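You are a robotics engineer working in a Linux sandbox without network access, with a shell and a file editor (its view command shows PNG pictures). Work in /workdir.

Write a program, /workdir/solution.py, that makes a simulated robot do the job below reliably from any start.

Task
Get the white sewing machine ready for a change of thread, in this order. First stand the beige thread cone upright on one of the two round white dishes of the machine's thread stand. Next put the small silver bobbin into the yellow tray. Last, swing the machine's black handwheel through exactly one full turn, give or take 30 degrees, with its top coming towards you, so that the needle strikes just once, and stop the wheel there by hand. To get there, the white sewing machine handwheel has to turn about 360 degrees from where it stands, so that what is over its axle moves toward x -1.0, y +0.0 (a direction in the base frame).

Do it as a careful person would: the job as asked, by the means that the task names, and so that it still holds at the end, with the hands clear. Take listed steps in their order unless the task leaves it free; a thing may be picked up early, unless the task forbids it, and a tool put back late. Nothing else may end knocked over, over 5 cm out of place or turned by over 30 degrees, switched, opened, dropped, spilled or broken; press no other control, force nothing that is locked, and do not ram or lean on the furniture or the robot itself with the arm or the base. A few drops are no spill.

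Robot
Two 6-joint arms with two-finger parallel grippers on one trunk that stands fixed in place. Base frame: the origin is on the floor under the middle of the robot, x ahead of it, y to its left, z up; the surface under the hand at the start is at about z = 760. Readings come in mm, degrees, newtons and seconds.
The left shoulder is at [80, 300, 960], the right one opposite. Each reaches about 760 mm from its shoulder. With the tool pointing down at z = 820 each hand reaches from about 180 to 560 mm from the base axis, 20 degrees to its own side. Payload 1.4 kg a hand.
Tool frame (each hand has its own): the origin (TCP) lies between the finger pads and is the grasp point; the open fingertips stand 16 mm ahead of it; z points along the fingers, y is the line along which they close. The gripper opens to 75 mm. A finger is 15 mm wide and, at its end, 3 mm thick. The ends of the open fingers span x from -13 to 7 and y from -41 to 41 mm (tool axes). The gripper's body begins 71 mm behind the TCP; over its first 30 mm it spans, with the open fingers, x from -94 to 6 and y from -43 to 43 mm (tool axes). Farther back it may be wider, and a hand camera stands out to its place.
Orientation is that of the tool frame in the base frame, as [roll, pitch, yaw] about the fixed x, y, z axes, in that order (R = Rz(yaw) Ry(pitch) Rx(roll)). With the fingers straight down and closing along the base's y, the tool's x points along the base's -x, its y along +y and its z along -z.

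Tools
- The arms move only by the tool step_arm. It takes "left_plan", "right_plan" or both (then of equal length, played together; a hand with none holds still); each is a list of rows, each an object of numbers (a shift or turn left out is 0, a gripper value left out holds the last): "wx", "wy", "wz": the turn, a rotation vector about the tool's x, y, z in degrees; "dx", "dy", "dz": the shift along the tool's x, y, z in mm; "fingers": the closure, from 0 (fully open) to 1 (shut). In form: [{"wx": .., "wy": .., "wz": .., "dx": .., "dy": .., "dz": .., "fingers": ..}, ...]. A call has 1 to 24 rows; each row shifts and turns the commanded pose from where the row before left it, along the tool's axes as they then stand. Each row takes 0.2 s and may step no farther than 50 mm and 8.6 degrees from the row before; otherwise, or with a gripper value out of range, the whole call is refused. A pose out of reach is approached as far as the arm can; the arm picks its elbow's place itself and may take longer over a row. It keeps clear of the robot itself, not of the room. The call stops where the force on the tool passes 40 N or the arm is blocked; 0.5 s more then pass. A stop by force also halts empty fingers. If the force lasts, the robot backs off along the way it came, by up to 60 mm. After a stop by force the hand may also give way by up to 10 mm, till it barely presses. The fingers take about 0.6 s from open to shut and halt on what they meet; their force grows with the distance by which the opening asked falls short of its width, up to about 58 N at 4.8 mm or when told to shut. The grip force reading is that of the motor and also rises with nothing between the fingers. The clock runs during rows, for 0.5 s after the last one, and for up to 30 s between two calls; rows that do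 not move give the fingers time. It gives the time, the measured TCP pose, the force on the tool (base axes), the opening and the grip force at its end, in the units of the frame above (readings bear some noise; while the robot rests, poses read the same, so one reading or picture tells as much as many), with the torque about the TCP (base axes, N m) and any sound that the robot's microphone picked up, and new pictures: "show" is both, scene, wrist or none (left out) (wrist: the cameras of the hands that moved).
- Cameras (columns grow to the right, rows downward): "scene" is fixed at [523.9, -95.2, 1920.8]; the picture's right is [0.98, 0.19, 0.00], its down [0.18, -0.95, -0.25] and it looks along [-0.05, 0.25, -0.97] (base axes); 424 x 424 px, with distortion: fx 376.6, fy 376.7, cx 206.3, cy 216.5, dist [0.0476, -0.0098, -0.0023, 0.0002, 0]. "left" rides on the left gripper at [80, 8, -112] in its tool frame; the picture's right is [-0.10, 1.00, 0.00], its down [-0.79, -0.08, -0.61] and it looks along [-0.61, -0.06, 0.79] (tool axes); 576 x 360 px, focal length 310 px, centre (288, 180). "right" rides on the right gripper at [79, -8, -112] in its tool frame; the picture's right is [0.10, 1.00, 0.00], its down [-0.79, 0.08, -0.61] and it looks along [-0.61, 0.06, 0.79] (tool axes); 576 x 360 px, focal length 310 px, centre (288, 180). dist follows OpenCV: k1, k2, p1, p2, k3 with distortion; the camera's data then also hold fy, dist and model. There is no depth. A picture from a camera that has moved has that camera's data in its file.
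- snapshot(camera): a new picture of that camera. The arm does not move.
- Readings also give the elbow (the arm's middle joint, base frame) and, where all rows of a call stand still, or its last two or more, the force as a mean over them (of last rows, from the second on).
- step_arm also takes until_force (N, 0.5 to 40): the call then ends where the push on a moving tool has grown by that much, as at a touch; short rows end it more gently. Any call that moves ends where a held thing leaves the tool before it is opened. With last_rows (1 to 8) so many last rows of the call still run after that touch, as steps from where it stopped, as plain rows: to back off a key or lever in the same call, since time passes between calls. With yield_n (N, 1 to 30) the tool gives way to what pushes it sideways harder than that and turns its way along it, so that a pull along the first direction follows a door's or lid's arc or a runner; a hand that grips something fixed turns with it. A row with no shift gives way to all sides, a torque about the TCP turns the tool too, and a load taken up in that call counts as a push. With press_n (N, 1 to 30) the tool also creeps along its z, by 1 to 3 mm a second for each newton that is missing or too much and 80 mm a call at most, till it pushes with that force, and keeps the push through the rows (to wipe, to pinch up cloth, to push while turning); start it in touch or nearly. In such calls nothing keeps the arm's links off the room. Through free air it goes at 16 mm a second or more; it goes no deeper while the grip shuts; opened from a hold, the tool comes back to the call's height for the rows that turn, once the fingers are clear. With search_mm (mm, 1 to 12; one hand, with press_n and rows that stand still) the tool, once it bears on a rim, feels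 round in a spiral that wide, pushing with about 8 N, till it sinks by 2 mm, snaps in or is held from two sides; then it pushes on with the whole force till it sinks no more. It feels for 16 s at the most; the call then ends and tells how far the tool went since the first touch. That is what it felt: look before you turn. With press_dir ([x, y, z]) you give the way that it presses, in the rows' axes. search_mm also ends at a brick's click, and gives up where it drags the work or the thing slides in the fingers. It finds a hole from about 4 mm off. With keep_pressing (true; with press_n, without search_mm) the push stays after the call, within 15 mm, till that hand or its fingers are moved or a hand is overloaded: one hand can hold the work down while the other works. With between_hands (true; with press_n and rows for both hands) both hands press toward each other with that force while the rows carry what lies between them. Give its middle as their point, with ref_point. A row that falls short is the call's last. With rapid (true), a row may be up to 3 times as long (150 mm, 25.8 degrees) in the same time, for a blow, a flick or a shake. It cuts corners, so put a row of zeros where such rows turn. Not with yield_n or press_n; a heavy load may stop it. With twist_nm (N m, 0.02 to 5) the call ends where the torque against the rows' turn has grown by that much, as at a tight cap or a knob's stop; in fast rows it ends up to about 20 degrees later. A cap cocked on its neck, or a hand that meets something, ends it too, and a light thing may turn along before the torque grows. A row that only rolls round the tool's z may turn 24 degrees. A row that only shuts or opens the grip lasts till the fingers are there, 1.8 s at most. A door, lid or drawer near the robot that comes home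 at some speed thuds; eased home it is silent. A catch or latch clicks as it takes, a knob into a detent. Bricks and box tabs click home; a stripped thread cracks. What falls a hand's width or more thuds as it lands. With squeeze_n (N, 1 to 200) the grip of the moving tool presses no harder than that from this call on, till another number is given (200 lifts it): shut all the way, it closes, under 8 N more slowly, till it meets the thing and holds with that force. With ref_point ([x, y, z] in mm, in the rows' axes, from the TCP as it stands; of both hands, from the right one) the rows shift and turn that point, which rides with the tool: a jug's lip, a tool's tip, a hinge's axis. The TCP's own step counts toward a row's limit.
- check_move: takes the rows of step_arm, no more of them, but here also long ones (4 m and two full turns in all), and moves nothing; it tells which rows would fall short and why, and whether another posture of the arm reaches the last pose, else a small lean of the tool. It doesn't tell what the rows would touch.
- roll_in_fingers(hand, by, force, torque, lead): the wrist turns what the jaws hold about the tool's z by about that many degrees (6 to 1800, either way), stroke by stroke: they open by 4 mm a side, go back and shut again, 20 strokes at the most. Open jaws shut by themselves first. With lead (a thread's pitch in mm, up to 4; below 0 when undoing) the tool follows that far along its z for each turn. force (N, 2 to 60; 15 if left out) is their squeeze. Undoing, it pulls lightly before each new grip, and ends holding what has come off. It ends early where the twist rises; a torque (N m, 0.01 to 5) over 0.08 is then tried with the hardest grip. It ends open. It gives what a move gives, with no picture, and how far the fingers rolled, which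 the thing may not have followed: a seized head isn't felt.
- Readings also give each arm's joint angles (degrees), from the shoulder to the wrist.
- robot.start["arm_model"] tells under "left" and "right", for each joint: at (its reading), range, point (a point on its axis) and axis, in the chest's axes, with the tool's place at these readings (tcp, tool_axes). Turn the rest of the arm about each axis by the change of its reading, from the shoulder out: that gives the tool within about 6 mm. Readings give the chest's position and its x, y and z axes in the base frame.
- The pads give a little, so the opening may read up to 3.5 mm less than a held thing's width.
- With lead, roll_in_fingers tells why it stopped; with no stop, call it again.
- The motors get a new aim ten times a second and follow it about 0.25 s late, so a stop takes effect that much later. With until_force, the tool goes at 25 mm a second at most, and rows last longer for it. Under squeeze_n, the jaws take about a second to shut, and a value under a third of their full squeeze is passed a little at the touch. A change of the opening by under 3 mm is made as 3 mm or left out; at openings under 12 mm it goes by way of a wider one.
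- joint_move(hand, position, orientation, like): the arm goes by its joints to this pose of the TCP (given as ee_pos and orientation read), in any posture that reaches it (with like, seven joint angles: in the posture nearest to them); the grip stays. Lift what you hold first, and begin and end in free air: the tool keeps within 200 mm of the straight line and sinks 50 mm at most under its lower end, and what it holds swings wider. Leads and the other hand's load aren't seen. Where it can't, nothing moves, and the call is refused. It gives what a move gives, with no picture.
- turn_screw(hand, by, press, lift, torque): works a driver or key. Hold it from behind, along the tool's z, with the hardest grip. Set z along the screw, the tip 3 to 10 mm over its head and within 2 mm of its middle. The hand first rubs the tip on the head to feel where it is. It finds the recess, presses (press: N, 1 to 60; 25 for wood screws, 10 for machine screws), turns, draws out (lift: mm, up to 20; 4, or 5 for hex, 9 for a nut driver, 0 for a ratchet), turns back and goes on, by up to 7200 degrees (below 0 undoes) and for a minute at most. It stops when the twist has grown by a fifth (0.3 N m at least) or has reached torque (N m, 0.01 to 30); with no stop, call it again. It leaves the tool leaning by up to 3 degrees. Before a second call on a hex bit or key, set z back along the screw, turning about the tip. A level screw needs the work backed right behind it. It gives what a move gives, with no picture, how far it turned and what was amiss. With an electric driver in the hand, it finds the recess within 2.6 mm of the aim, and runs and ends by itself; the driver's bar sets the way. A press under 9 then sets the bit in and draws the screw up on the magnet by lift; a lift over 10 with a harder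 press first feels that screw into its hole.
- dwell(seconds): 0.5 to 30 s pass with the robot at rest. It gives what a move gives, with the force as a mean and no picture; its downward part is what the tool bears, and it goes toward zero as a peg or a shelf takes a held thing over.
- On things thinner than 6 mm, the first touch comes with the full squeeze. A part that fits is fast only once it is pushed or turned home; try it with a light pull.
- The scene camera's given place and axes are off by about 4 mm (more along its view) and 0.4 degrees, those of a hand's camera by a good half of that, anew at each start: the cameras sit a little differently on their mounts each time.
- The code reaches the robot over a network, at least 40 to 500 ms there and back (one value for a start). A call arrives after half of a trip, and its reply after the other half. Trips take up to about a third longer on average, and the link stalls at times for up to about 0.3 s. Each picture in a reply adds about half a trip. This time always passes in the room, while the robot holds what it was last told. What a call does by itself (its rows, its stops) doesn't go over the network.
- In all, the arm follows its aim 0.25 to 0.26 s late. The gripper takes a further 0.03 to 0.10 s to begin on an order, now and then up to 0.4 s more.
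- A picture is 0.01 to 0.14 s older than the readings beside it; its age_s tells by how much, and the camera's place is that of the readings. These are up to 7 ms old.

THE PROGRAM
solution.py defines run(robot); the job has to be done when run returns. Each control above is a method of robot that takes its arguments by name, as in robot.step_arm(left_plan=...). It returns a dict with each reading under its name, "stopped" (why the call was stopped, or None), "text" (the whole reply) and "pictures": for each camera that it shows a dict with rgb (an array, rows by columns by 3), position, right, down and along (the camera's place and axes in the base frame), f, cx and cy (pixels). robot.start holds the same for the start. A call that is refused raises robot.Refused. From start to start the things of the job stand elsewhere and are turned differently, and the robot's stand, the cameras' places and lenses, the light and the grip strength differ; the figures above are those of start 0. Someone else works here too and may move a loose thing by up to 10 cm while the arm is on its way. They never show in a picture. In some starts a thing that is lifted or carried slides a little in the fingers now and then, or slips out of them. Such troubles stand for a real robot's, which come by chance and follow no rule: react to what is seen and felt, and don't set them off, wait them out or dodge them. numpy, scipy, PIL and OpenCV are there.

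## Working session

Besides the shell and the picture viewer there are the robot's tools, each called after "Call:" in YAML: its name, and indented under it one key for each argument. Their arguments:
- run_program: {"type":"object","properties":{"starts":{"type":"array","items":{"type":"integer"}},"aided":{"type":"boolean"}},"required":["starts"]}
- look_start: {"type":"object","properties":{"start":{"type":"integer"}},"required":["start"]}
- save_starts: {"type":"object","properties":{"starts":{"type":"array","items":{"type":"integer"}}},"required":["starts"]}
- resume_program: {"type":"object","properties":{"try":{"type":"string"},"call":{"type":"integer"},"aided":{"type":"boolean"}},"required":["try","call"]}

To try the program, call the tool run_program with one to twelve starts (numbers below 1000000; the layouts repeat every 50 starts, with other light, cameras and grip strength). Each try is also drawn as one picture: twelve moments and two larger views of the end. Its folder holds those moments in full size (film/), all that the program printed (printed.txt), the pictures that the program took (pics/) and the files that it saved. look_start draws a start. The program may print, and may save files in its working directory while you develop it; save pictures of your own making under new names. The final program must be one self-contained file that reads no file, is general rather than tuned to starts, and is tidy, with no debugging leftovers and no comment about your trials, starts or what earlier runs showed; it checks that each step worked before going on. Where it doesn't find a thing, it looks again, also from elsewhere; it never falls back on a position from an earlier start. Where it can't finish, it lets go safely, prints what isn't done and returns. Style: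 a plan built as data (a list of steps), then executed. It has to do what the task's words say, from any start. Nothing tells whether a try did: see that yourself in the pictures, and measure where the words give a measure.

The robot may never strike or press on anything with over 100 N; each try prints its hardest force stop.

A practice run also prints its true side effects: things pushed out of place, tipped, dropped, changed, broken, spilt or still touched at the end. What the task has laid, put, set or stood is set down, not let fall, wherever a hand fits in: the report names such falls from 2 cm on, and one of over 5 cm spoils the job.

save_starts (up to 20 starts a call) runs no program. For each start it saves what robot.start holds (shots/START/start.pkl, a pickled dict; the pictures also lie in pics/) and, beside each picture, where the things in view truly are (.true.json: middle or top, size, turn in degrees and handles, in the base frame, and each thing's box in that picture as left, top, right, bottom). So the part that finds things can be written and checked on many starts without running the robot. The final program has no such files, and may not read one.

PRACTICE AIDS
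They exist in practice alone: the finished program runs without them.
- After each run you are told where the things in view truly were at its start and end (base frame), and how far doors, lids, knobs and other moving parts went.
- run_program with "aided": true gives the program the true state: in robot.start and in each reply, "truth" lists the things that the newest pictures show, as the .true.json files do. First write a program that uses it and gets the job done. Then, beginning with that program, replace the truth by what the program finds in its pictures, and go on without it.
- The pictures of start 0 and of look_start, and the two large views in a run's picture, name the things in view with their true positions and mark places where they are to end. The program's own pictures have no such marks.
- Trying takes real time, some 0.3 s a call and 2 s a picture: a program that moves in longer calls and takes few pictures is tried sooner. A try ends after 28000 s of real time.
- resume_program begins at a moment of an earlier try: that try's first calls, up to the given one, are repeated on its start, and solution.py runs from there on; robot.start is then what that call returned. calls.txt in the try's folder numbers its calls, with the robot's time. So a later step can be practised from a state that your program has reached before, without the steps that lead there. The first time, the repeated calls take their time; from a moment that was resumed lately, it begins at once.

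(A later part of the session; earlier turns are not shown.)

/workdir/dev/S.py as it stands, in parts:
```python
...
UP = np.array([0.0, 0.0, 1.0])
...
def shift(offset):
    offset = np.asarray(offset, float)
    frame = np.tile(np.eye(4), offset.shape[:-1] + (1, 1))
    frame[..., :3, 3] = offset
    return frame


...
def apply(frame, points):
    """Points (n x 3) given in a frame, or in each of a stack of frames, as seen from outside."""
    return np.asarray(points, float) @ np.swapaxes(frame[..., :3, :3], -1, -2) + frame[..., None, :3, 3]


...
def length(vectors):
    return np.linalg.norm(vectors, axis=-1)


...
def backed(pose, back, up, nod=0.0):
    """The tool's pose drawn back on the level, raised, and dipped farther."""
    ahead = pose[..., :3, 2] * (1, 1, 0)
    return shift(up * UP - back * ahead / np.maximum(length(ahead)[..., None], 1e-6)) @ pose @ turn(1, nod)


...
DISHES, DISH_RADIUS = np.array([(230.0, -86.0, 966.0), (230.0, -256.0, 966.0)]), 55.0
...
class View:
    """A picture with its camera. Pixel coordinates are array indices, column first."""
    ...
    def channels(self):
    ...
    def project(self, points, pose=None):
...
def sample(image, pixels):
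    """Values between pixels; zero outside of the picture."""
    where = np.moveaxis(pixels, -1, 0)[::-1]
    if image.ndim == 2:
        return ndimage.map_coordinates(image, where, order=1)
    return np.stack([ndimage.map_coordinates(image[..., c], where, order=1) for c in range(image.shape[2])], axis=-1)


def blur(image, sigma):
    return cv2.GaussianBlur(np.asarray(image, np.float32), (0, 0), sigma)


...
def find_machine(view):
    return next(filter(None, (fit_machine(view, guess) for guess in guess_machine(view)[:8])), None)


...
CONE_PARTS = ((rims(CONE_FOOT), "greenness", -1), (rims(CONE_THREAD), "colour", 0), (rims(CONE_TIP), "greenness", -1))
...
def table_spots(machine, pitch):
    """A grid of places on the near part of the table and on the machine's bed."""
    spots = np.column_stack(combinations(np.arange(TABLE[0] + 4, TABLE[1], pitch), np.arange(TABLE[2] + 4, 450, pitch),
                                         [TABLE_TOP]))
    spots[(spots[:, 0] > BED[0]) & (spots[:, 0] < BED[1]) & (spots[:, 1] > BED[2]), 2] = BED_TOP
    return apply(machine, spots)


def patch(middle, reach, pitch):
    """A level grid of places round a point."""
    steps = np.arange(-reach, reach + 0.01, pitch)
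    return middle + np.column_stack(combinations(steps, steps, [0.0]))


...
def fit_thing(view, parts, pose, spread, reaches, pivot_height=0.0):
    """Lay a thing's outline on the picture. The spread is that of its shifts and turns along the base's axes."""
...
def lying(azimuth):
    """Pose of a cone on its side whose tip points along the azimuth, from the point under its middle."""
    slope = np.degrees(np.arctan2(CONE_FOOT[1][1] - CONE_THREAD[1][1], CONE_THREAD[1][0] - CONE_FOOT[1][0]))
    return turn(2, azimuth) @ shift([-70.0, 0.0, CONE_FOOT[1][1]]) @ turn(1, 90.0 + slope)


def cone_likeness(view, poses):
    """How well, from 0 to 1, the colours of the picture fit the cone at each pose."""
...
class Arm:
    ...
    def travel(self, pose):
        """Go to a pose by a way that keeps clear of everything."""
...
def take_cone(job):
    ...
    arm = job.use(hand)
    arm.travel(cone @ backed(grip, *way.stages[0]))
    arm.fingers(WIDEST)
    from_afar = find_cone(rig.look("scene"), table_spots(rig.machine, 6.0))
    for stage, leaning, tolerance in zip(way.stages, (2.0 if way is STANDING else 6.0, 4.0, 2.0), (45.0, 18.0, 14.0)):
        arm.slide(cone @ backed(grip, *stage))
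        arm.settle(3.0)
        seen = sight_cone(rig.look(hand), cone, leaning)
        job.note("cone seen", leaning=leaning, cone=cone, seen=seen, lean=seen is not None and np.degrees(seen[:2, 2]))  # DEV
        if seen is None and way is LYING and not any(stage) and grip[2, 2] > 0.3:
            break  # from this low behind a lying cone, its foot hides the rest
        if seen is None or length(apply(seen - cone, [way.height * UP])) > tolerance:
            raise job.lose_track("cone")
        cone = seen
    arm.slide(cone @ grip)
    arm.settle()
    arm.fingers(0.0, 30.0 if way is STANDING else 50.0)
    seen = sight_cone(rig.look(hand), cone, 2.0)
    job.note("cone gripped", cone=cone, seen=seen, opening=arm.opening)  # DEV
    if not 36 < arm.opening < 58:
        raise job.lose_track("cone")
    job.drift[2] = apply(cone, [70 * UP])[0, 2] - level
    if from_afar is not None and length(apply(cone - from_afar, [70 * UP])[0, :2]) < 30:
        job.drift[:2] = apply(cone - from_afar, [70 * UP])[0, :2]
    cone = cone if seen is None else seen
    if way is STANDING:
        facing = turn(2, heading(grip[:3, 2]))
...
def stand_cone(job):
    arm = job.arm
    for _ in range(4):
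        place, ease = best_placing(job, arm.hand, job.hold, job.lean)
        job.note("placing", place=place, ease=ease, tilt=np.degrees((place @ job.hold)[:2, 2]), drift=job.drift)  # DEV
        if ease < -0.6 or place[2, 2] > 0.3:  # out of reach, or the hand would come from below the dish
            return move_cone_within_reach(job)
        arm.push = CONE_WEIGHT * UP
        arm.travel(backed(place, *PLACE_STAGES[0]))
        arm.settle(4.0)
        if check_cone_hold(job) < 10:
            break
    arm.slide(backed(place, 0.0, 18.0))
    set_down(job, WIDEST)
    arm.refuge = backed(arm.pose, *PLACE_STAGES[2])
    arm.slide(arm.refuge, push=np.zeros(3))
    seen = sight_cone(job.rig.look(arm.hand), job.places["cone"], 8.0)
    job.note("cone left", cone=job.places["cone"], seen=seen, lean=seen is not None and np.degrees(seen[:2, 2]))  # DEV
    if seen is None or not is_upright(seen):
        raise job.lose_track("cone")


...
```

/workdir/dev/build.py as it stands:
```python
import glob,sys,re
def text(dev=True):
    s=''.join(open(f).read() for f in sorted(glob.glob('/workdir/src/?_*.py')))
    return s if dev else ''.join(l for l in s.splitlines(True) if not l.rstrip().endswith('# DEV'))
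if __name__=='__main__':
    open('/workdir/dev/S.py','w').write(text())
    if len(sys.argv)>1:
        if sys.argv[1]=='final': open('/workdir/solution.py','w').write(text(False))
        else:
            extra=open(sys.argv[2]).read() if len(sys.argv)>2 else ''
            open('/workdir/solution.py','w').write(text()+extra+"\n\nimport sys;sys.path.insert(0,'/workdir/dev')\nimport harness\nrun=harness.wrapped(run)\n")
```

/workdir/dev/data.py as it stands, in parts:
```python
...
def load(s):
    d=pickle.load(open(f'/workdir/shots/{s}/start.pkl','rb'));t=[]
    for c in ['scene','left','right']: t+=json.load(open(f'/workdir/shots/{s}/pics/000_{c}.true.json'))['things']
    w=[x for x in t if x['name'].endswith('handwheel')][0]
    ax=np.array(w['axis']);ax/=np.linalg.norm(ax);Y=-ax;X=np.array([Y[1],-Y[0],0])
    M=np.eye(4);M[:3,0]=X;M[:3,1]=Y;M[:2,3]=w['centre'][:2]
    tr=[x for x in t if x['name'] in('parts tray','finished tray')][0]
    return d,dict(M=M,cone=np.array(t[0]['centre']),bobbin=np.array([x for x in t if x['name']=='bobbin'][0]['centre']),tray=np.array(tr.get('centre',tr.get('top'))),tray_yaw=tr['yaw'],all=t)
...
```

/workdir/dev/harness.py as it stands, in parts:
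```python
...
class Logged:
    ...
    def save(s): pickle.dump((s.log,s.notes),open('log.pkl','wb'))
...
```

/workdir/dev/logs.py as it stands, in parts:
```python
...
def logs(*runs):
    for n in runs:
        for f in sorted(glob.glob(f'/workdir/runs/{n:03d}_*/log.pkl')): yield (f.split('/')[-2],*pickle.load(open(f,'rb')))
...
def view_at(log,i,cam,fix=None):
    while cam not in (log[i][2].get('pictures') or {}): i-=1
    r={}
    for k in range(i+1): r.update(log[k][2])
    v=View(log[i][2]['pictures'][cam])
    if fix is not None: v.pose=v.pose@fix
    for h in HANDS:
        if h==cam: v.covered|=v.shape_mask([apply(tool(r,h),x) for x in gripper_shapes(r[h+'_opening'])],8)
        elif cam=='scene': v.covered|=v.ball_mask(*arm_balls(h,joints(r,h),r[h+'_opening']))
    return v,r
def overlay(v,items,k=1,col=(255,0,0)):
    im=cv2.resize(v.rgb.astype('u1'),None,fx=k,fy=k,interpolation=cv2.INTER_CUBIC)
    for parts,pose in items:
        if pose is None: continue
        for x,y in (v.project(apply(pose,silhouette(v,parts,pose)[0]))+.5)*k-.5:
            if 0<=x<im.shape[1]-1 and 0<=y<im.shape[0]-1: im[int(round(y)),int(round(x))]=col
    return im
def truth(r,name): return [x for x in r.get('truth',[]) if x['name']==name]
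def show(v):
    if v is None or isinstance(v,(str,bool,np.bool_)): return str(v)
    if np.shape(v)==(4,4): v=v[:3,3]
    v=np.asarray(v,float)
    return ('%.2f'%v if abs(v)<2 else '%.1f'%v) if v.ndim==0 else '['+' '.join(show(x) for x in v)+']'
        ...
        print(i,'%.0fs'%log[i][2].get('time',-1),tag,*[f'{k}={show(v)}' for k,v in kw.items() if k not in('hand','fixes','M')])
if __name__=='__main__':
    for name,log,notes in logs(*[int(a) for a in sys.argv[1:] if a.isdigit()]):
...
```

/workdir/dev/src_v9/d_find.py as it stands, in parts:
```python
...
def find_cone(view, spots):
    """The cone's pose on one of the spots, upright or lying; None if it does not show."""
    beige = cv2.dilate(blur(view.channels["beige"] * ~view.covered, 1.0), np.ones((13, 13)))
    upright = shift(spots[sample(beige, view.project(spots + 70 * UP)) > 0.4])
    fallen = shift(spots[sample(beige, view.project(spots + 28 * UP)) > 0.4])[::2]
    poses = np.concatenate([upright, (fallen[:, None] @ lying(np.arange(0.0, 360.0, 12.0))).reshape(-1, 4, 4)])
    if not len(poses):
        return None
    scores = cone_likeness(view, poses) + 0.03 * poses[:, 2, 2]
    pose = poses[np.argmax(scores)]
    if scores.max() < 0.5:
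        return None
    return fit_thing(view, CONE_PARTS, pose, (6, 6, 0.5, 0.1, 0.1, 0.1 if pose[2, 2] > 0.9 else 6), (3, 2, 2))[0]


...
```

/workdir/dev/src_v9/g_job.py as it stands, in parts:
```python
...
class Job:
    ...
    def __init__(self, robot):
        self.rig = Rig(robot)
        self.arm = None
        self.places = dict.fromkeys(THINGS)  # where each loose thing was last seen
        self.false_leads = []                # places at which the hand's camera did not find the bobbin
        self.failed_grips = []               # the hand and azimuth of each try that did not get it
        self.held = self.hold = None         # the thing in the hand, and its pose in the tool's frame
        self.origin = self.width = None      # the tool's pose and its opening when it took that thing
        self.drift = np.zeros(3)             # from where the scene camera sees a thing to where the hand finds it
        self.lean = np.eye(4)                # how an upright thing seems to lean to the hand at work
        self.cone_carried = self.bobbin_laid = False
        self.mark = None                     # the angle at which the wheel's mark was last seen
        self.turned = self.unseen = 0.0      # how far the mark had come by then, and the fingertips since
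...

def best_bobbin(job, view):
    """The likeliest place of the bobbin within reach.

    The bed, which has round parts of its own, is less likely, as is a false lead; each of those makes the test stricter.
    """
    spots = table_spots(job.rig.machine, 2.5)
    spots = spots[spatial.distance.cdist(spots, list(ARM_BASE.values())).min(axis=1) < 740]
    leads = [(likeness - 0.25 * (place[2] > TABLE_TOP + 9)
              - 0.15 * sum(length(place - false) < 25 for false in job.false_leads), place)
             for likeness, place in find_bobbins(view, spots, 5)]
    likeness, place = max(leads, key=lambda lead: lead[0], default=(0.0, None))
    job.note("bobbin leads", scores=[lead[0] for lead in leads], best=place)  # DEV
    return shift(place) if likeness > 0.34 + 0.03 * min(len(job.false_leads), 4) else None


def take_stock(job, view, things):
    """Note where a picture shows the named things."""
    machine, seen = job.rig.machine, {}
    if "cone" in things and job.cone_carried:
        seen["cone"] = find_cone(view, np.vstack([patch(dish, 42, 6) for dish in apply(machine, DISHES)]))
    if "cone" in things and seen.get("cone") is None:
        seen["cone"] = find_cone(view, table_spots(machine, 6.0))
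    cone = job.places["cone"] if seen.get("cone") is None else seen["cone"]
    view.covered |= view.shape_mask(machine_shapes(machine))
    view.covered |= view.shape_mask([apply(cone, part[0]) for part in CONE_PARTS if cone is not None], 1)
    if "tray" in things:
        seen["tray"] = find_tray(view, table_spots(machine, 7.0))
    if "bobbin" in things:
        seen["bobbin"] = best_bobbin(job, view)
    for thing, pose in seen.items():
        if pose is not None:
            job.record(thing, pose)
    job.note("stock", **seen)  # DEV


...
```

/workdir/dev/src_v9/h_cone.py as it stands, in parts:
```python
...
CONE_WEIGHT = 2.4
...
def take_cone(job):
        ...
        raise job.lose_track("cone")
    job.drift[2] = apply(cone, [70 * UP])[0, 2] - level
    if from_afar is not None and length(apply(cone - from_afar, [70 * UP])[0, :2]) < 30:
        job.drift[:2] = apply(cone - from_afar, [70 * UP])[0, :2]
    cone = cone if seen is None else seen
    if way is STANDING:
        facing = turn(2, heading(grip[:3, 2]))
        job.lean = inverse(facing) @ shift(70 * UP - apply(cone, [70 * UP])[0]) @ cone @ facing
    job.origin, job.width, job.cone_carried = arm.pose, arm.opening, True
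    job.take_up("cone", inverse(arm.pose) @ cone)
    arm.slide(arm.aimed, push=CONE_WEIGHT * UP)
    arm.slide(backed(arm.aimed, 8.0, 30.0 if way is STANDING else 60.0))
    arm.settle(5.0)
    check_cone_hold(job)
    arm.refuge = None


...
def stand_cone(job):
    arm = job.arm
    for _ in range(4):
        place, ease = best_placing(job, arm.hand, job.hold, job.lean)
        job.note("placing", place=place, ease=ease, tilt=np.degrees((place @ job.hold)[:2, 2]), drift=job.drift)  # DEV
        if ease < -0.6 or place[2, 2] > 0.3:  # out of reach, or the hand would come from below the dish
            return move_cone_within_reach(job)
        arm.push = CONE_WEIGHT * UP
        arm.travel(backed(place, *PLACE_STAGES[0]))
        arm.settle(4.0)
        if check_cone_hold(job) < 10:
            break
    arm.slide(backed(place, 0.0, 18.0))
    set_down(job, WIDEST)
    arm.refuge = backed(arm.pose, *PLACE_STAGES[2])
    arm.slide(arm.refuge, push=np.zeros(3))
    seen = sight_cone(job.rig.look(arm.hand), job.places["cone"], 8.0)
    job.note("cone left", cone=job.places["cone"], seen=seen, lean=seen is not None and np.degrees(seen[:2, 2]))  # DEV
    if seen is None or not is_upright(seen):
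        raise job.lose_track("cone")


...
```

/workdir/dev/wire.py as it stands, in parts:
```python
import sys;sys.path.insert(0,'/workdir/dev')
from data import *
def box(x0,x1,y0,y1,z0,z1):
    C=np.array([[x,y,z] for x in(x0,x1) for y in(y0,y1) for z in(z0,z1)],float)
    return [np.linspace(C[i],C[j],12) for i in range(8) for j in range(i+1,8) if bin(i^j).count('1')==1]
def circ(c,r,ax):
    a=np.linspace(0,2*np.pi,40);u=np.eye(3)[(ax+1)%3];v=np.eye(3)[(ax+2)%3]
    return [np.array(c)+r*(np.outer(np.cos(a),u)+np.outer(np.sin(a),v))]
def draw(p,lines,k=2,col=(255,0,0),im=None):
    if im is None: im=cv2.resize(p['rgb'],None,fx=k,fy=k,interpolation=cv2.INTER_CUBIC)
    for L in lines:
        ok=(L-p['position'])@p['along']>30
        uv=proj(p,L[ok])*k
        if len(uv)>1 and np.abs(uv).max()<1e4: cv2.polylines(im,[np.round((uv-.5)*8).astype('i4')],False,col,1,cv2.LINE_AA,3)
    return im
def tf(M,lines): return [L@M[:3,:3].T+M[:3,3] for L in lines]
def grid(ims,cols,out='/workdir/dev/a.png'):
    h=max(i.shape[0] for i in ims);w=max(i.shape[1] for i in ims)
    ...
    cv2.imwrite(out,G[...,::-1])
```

```bash
cd /workdir; python dev/build.py; cd dev; cat > t_amb.py <<'E'
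from logs import *
import json,os
from PIL import Image
def cand(view,spots):
    beige = cv2.dilate(blur(view.channels["beige"] * ~view.covered, 1.0), np.ones((13, 13)))
    upright = shift(spots[sample(beige, view.project(spots + 70 * UP)) > 0.4])
    fallen = shift(spots[sample(beige, view.project(spots + 28 * UP)) > 0.4])[::2]
    poses = np.concatenate([upright, (fallen[:, None] @ lying(np.arange(0.0, 360.0, 12.0))).reshape(-1, 4, 4)])
    if not len(poses): return None
    scores = cone_likeness(view, poses) + 0.03 * poses[:, 2, 2]
    pose = poses[np.argmax(scores)]
    if scores.max() < 0.5: return None
    p,share=fit_thing(view, CONE_PARTS, pose, (6, 6, 0.5, 0.1, 0.1, 0.1 if pose[2, 2] > 0.9 else 6), (3, 2, 2))
    return scores.max(),cone_likeness(view,p[None])[0],share,p
def both(v,M):
    return cand(v,np.vstack([patch(d,42,6) for d in apply(M,DISHES)])),cand(v,table_spots(M,6.0))
def fmt(c): return ' '*26 if c is None else '%.2f %.2f sh %.2f up %.0f    '%(c[0],c[1],c[2],c[3][2,2])
if __name__=='__main__':
    rows=[]
    d='/workdir/runs/070_start1472/pics/'
    pic=json.load(open(d+'038_scene.json'));pic['rgb']=np.array(Image.open(d+'038_scene.png').convert('RGB'))
    v=View(pic);M,pose=find_machine(v)[:2];v.pose=pose
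    a,b=both(v,M);print('1472',fmt(a),a[3][:3,3],fmt(b),b[3][:3,3])
    for name,log,notes in logs(*range(30,63)):
        left=False;done=set()
        for i,tag,kw in notes:
            if tag=='cone left': left=kw['seen'] is not None and kw['seen'][2,2]>.9
            if tag=='cone seen': left=False
            if tag=='stock' and 'cone' in kw and kw['M'] is not None and 'scene' in (log[i][2].get('pictures') or {}):
                if left in done: continue
                if not left and any(t=='cone gripped' and j<i for j,t,_ in notes): continue
                done.add(left)
                v,r=view_at(log,i,'scene',kw['fixes']['scene']);a,b=both(v,kw['M'])
                rows.append((name,i,left,a,b))
    pickle.dump(rows,open('amb.pkl','wb'))
    print(len(rows))
E
timeout 560 python t_amb.py
```

```text
1472 0.61 0.48 sh 0.20 up 1     [722.7  63.1 966. ] 1.03 1.00 sh 0.79 up 1     [547.4 157.6 780. ]
108
```

```bash
cd /workdir/dev; cat > t_amb2.py <<'E'
from t_amb import *
rows=pickle.load(open('amb.pkl','rb'))
for left in (False,True):
    R=[r for r in rows if r[2]==left];print('on dish' if left else 'on table',len(R),'both',sum(r[3] is not None and r[4] is not None for r in R))
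    own=np.array([r[3 if left else 4][:3] for r in R if r[3 if left else 4] is not None]);print(' own n',len(own),'min',own.min(0).round(2).tolist(),'med',np.median(own,0).round(2).tolist())
    for r in R:
        if r[3] is not None and r[4] is not None: print(' ',r[0][:3],r[0][9:].ljust(5),'dish',fmt(r[3]),'table',fmt(r[4]))
E
python t_amb2.py
```

```text
on table 60 both 0
 own n 60 min [0.53, 0.43, 0.5] med [0.99, 0.94, 0.96]
on dish 48 both 39
 own n 48 min [0.63, 0.6, 0.77] med [1.03, 1.0, 0.95]
  030 2     dish 1.03 1.00 sh 0.93 up 1     table 0.85 0.64 sh 0.53 up 1    
  030 7     dish 1.03 1.00 sh 0.95 up 1     table 0.85 0.83 sh 0.41 up 1    
  031 1     dish 1.03 0.99 sh 0.95 up 1     table 0.90 0.69 sh 0.50 up 1    
  031 37    dish 1.03 1.00 sh 0.98 up 1     table 0.79 0.78 sh 0.36 up 1    
  032 200   dish 1.03 1.00 sh 0.93 up 1     table 0.65 0.69 sh 0.57 up 1    
  032 203   dish 1.03 0.99 sh 1.00 up 1     table 0.86 0.66 sh 0.56 up 1    
  032 206   dish 1.03 1.00 sh 0.98 up 1     table 0.77 0.79 sh 0.38 up 1    
  032 239   dish 1.03 1.00 sh 0.93 up 1     table 0.85 0.82 sh 0.47 up 1    
  032 243   dish 1.03 0.99 sh 0.98 up 1     table 0.66 0.79 sh 0.51 up 1    
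  032 245   dish 1.03 0.99 sh 0.98 up 1     table 0.84 0.79 sh 0.46 up 1    
  033 252   dish 1.01 0.98 sh 0.95 up 1     table 0.75 0.80 sh 0.50 up 1    
  033 254   dish 1.03 0.98 sh 0.82 up 1     table 0.86 0.83 sh 0.52 up 1    
  033 255   dish 1.03 1.00 sh 0.93 up 1     table 0.74 0.78 sh 0.41 up 1    
  033 257   dish 1.03 1.00 sh 0.97 up 1     table 0.64 0.57 sh 0.36 up 1    
  033 260   dish 1.03 1.00 sh 0.89 up 1     table 0.76 0.81 sh 0.37 up 1    
  039 1042  dish 1.01 0.90 sh 0.95 up 1     table 0.91 0.83 sh 0.48 up 1    
  042 1042  dish 0.99 0.84 sh 0.95 up 1     table 0.89 0.51 sh 0.52 up 1    
  047 1217  dish 1.01 0.98 sh 0.95 up 1     table 0.86 0.74 sh 0.34 up 1    
  048 1217  dish 0.63 0.60 sh 0.77 up 1     table 0.87 0.81 sh 0.59 up 1    
  049 309   dish 1.03 0.99 sh 1.00 up 1     table 0.85 0.68 sh 0.57 up 1    
  049 338   dish 0.97 0.93 sh 0.95 up 1     table 0.82 0.72 sh 0.49 up 1    
  049 341   dish 1.03 1.00 sh 0.98 up 1     table 0.81 0.62 sh 0.50 up 1    
  049 345   dish 1.03 1.00 sh 0.95 up 1     table 0.86 0.75 sh 0.48 up 1    
  053 327   dish 1.03 1.00 sh 0.95 up 1     table 0.94 0.64 sh 0.56 up 1    
  055 327   dish 1.03 1.00 sh 0.96 up 1     table 0.59 0.58 sh 0.32 up 1    
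  056 322   dish 1.03 1.00 sh 0.90 up 1     table 0.76 0.72 sh 0.46 up 1    
  058 1300  dish 1.03 0.99 sh 0.96 up 1     table 0.72 0.67 sh 0.26 up 1    
  061 1042  dish 1.00 0.90 sh 0.92 up 1     table 0.93 0.89 sh 0.42 up 1    
  061 1300  dish 1.03 0.99 sh 0.96 up 1     table 0.86 0.83 sh 0.33 up 1    
  061 200   dish 1.03 1.00 sh 0.93 up 1     table 0.89 0.64 sh 0.47 up 1    
  061 203   dish 1.02 0.99 sh 0.97 up 1     table 0.87 0.67 sh 0.67 up 1    
  061 241   dish 1.03 1.00 sh 0.90 up 1     table 0.63 0.68 sh 0.50 up 1    
  061 357   dish 1.03 1.00 sh 0.85 up 1     table 0.83 0.64 sh 0.51 up 1    
  061 366   dish 1.03 0.97 sh 0.95 up 1     table 0.90 0.84 sh 0.44 up 1    
  061 374   dish 1.03 1.00 sh 0.98 up 1     table 0.91 0.63 sh 0.47 up 1    
  061 375   dish 1.03 1.00 sh 0.98 up 1     table 0.90 0.90 sh 0.62 up -0    
  061 4     dish 1.02 0.99 sh 0.95 up 1     table 0.78 0.81 sh 0.45 up 1    
  062 1142  dish 1.03 1.00 sh 0.97 up 1     table 0.90 0.70 sh 0.50 up 1    
  062 1342  dish 1.03 1.00 sh 0.95 up 1     table 0.68 0.68 sh 0.46 up 1    
```

```bash
cd /workdir; grep -n "false_leads\|lose_track\|find_cone" src/*.py; cat src/i_bobbin.py | sed -n 1,140p
```

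```text
src/d_find.py:96:def find_cone(view, spots):
src/g_job.py:17:        self.false_leads = []                # places at which the hand's camera did not find the bobbin
src/g_job.py:59:    def lose_track(self, thing):
src/g_job.py:92:              - 0.15 * sum(length(place - false) < 25 for false in job.false_leads), place)
src/g_job.py:96:    return shift(place) if likeness > 0.34 + 0.03 * min(len(job.false_leads), 4) else None
src/g_job.py:103:        seen["cone"] = find_cone(view, np.vstack([patch(dish, 42, 6) for dish in apply(machine, DISHES)]))
src/g_job.py:105:        seen["cone"] = find_cone(view, table_spots(machine, 6.0))
src/h_cone.py:95:    from_afar = find_cone(rig.look("scene"), table_spots(rig.machine, 6.0))
src/h_cone.py:104:            raise job.lose_track("cone")
src/h_cone.py:112:        raise job.lose_track("cone")
src/h_cone.py:195:        raise job.lose_track("cone")
src/i_bobbin.py:78:        job.false_leads.pop()
src/i_bobbin.py:85:        raise job.lose_track("bobbin")
src/i_bobbin.py:116:    job.false_leads.append(place)
src/i_bobbin.py:125:        raise job.lose_track("bobbin")
src/i_bobbin.py:138:        raise job.lose_track("tray")
src/i_bobbin.py:157:    raise job.lose_track("tray")
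src/i_bobbin.py:166:        raise job.lose_track("tray")


# ---------------------------------------------------------------- the bobbin
# The fingertips go down on the table on either side of it and pinch its rims.

PINCH = shift([3.0, 0.0, 5.0 - FINGERTIP])  # from the middle of the pinched bobbin to the tool
PICK_OPENING, LAY_OPENING = 56.0, 42.0


def top_grip(place, azimuth, dip):
    return shift(place + 7.0 * UP) @ aim(azimuth, dip) @ PINCH


def hovering(grip, distance):
    """The tool drawn back along its fingers, so that the hand's camera still sees the place."""
    return shift(0.2 * distance * UP) @ grip @ shift([0, 0, -0.8 * distance])


def top_grip_eases(job, hand, place, dip, opening):
    """For each azimuth, the ease of a grip at a place, with reach to spare."""
    grips, outward = top_grip(place, AZIMUTHS, dip), place - ARM_BASE[hand]
    stages = np.stack([hovering(grips, distance) for distance in (0.0, 30.0, 70.0)], axis=1)
    ease = job.rig.room_now().ease(hand, stages, opening, touching=("table",), ignoring=("bobbin",))
    stretched = joint_room(solve_joints(hand, shift(20.0 * outward / length(outward)) @ grips)) < 0
    return np.minimum(ease, 0.7) - 0.3 * stretched - 0.001 * np.abs(wrap(AZIMUTHS - heading(outward)))


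def best_pinching(job, hand, place, dip):
    """The ease and the azimuth of the best grip that has nothing dark under its fingertips and has not failed yet."""
    eases = top_grip_eases(job, hand, place, dip, PICK_OPENING)
    tips = np.column_stack(combinations((-12, 6), np.array([-0.7, -0.5, 0.5, 0.7]) * PICK_OPENING, [FINGERTIP]))
    ground = job.rig.overview.values("light", apply(top_grip(place, AZIMUTHS, dip), tips), 1.0)
    eases -= 1 - ramp(ground, 0.3, 0.5).mean(axis=1)
    for failed_hand, azimuth in job.failed_grips:
        eases -= 0.12 * (failed_hand == hand) * (np.abs(wrap(AZIMUTHS - azimuth)) < 25)
    return eases.max(), AZIMUTHS[np.argmax(eases)]


def best_laying(job, hand, tray, dip):
    """The ease of laying down a bobbin taken at that dip, and the tool's pose for it in the tray's frame."""
    options = []
    for offset, change in zip(*combinations((0.0, -25.0, 25.0), (0.0, -10.0, 10.0, -20.0, 20.0))):
        place = apply(tray, [(offset, 0, TRAY_FLOOR)])[0]
        eases = top_grip_eases(job, hand, place, dip + change, LAY_OPENING) - 0.004 * abs(offset) - 0.012 * abs(change)
        options.append((eases.max(), inverse(tray) @ top_grip(place, AZIMUTHS[np.argmax(eases)], dip + change)))
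        if options[0][0] > 0.4:
            break
    return max(options, key=lambda option: option[0])


def choose_bobbin_grip(job, place, tray):
    options = []
    for hand in HANDS:
        for dip in (100.0, 90.0, 80.0, 70.0, 60.0, 50.0):
            picking, azimuth = best_pinching(job, hand, place, dip)
            if picking > -0.5:
                laying = best_laying(job, hand, tray, dip)[0]
                options.append((min(picking, laying + 0.2) - 0.005 * abs(dip - 80), hand, azimuth, dip))
    score, *choice = max(options, default=(-1.0,))
    job.note("bobbin grip", best=score, choice=" ".join(map(str, choice)))  # DEV
    if score < -0.5:
        raise Trouble("neither arm reaches both the bobbin and the tray")
    return choice


def approach_bobbin(job, place, azimuth, dip):
    """Bring the hand just over the bobbin in two stages, each with a look; gives its place as the hand sees it."""
    rig, arm = job.rig, job.arm
    arm.travel(hovering(top_grip(place, azimuth, dip), 70.0))
    arm.fingers(PICK_OPENING)
    arm.settle(4.0)
    view = rig.look(arm.hand)
    fix = shift(fingertip_offset(view, arm.pose, arm.opening))
    view.pose, rig.camera_fixes[arm.hand] = view.pose @ fix, rig.camera_fixes[arm.hand] @ fix
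    likeness, seen = sight_bobbin(view, place, 45.0, 16.0)
    job.note("bobbin seen", guess=place, seen=seen, scores=[likeness], reach=45, doubt=16)  # DEV
    if likeness > 0.33:
        job.false_leads.pop()
        arm.slide(hovering(top_grip(seen, azimuth, dip), 28.0))
        arm.settle()
        guess = seen  # DEV
        likeness, seen = sight_bobbin(rig.look(arm.hand), seen, 18.0, 12.0)
        job.note("bobbin seen", guess=guess, seen=seen, scores=[likeness], reach=18, doubt=12)  # DEV
    if likeness <= 0.33:
        raise job.lose_track("bobbin")
    return seen


def straddle_bobbin(job, place, azimuth, dip):
    """Put the open fingertips down on either side of the bobbin; gives its place, seen afresh unless it is hidden."""
    arm, goal = job.arm, place
    for _ in range(3):
        arm.slide(backed(top_grip(goal, azimuth, dip), 0.0, 12.0))
        arm.settle(1.5)
        arm.lower_to_touch(30.0)
        arm.rest()
        view, level = job.rig.look(arm.hand), apply(arm.pose, [(2.0, 0.0, FINGERTIP)])[0, 2] - 2.0
        top = view.on_level(view.project(place + BOBBIN_HEIGHT * UP), level + BOBBIN_HEIGHT)[0]
        likeness, seen = sight_bobbin(view, top - BOBBIN_HEIGHT * UP, 18.0, 4.0)
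        job.note("bobbin seen", guess=top - BOBBIN_HEIGHT * UP, seen=seen, scores=[likeness], reach=18, doubt=4)  # DEV
        place = seen if likeness > 0.42 else place
        miss = (place - (arm.pose @ inverse(PINCH))[:3, 3]) * (1, 1, 0)
        ahead, aside, _ = miss @ turn(2, azimuth)[:3, :3]
        job.note("table", ahead=ahead, aside=aside, level=level, z=place[2] - level, goal=goal[2] - level)  # DEV
        if abs(ahead) < 4.5 and abs(aside) < 10:
            break
        goal = goal + 0.8 * miss
        arm.slide(backed(arm.aimed, 0.0, 14.0))
    else:
        raise Trouble("the fingertips do not come down beside the bobbin")
    return place


def take_bobbin(job):
    tray, place = locate(job, "tray"), locate(job, "bobbin")[:3, 3]
    job.false_leads.append(place)
    job.record("bobbin", None)
    hand, azimuth, dip = choose_bobbin_grip(job, place, tray)
    job.failed_grips.append((hand, azimuth))
    arm = job.use(hand)
    place = straddle_bobbin(job, approach_bobbin(job, place, azimuth, dip), azimuth, dip)
    arm.fingers(0.0, 20.0)
    job.note("bobbin gripped", opening=arm.opening)  # DEV
    if not 8 < arm.opening < 30:
        raise job.lose_track("bobbin")
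    job.origin, job.width, job.failed_grips = arm.pose, arm.opening, []
    job.take_up("bobbin", inverse(arm.pose) @ shift(place))
    arm.slide(backed(arm.aimed, 8.0, 40.0))
    arm.refuge = None
    check_hold(job)


def sight_tray(job, tray, reach):
    """Where the hand's camera shows the tray, within reach of a pose, and how far its ends are from that."""
    seen = find_tray(job.rig.look(job.arm.hand), patch(tray[:3, 3], reach, 6.0))
    job.note("tray seen", tray=tray, seen=seen, opening=job.arm.opening)  # DEV
    if seen is None:
        raise job.lose_track("tray")
    seen = seen if seen[:3, 0] @ tray[:3, 0] > 0 else seen @ turn(2, 180.0)
    return seen, length(apply(seen - tray, [(-60, 0, 0), (60, 0, 0)])).max()
```

```bash
cd /workdir; python - <<'E'
import re
def sub(p,a,b):
    s=open(p).read();assert s.count(a)==1,(p,a,s.count(a));open(p,'w').write(s.replace(a,b))
sub('src/d_find.py','''    """The cone's pose on one of the spots, upright or lying; None if it does not show."""''','''    """The cone's pose on one of the spots, upright or lying, or None; and the share of its outline that shows there."""''')
sub('src/d_find.py','''    if not len(poses):
        return None
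    scores = cone_likeness''','''    if not len(poses):
        return None, 0.0
    scores = cone_likeness''')
sub('src/d_find.py','''    if scores.max() < 0.5:
        return None
    return fit_thing(view, CONE_PARTS, pose, (6, 6, 0.5, 0.1, 0.1, 0.1 if pose[2, 2] > 0.9 else 6), (3, 2, 2))[0]''','''    if scores.max() < 0.5:
        return None, 0.0
    return fit_thing(view, CONE_PARTS, pose, (6, 6, 0.5, 0.1, 0.1, 0.1 if pose[2, 2] > 0.9 else 6), (3, 2, 2))''')
sub('src/g_job.py','''    if "cone" in things and job.cone_carried:
        seen["cone"] = find_cone(view, np.vstack([patch(dish, 42, 6) for dish in apply(machine, DISHES)]))
    if "cone" in things and seen.get("cone") is None:
        seen["cone"] = find_cone(view, table_spots(machine, 6.0))
''','''    if "cone" in things:
        seen["cone"] = best_cone(job, view)
''')
sub('src/g_job.py','''def best_bobbin(job, view):''','''def best_cone(job, view):
    """The likeliest pose of the cone, or None.

    A dish and the table behind it may lie on one line of sight: the outline decides, helped by the last known place.
    """
    machine, known = job.rig.machine, job.places["cone"]
    grounds = [table_spots(machine, 6.0)]
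    if job.cone_brought:
        grounds.append(np.vstack([patch(dish, 42, 6) for dish in apply(machine, DISHES)]))
    leads = [(share + 0.2 * (known is not None and length((pose - known)[:3, 3]) < 50), pose)
             for pose, share in (find_cone(view, spots) for spots in grounds) if pose is not None]
    return max(leads, key=lambda lead: lead[0], default=(0.0, None))[1]


def best_bobbin(job, view):''')
sub('src/g_job.py','''        self.cone_carried = self.bobbin_laid = False
''','''        self.cone_brought = False            # whether the hand has taken the cone toward a dish
        self.bobbin_laid = False
''')
sub('src/h_cone.py','''    job.origin, job.width, job.cone_carried = arm.pose, arm.opening, True
''','''    job.origin, job.width = arm.pose, arm.opening
''')
sub('src/h_cone.py','''        arm.push = CONE_WEIGHT * UP
        arm.travel(backed(place''','''        arm.push, job.cone_brought = CONE_WEIGHT * UP, True
        arm.travel(backed(place''')
sub('src/h_cone.py','''table_spots(rig.machine, 6.0))
    for stage''','''table_spots(rig.machine, 6.0))[0]
    for stage''')
E
python dev/build.py; cd dev; cat > t_amb3.py <<'E'
from t_amb import *
from PIL import Image
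rows=pickle.load(open('amb.pkl','rb'))
r=[r for r in rows if r[0]=='048_start1217' and r[2]][0]
for name,log,notes in logs(48):
    if name!=r[0]: continue
    kw=[kw for i,t,kw in notes if i==r[1] and t=='stock'][0]
    v,_=view_at(log,r[1],'scene',kw['fixes']['scene'])
    c=v.project(apply(r[3][3],[70*UP]))[0]*4
    ims=[overlay(v,[(CONE_PARTS,p[3])],4)[max(0,int(c[1])-200):int(c[1])+200,max(0,int(c[0])-200):int(c[0])+200] for p in r[3:5]]
    Image.fromarray(np.hstack(ims)).save('a.png');print(r[3][3][:3,3],r[4][3][:3,3],apply(kw['M'],DISHES),truth(_,'thread cone')[:1])
E
python t_amb3.py
```

```text
[ 766.5 -191.9  966. ] [ 779.2 -244.1  780. ] [[ 752.3  -30.9  966. ]
 [ 752.7 -200.9  966. ]] []
```

View /workdir/dev/a.png

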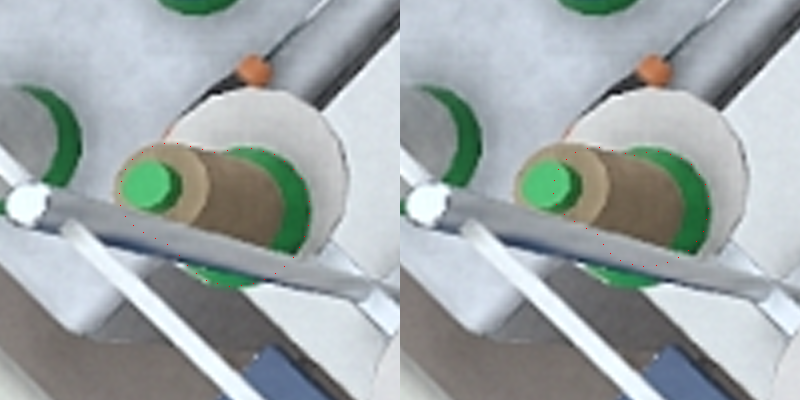

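```bash
cd /workdir; python dev/build.py final; cp solution.py dev/final_071.py; grep -n -i -E "DEV|truth|\.note\(|open\(|pickle|harness|trial|__import__|cone_carried" solution.py; awk 'length>130' solution.py | wc -l; python -c "import ast;ast.parse(open('solution.py').read())"
```

```text
0
```

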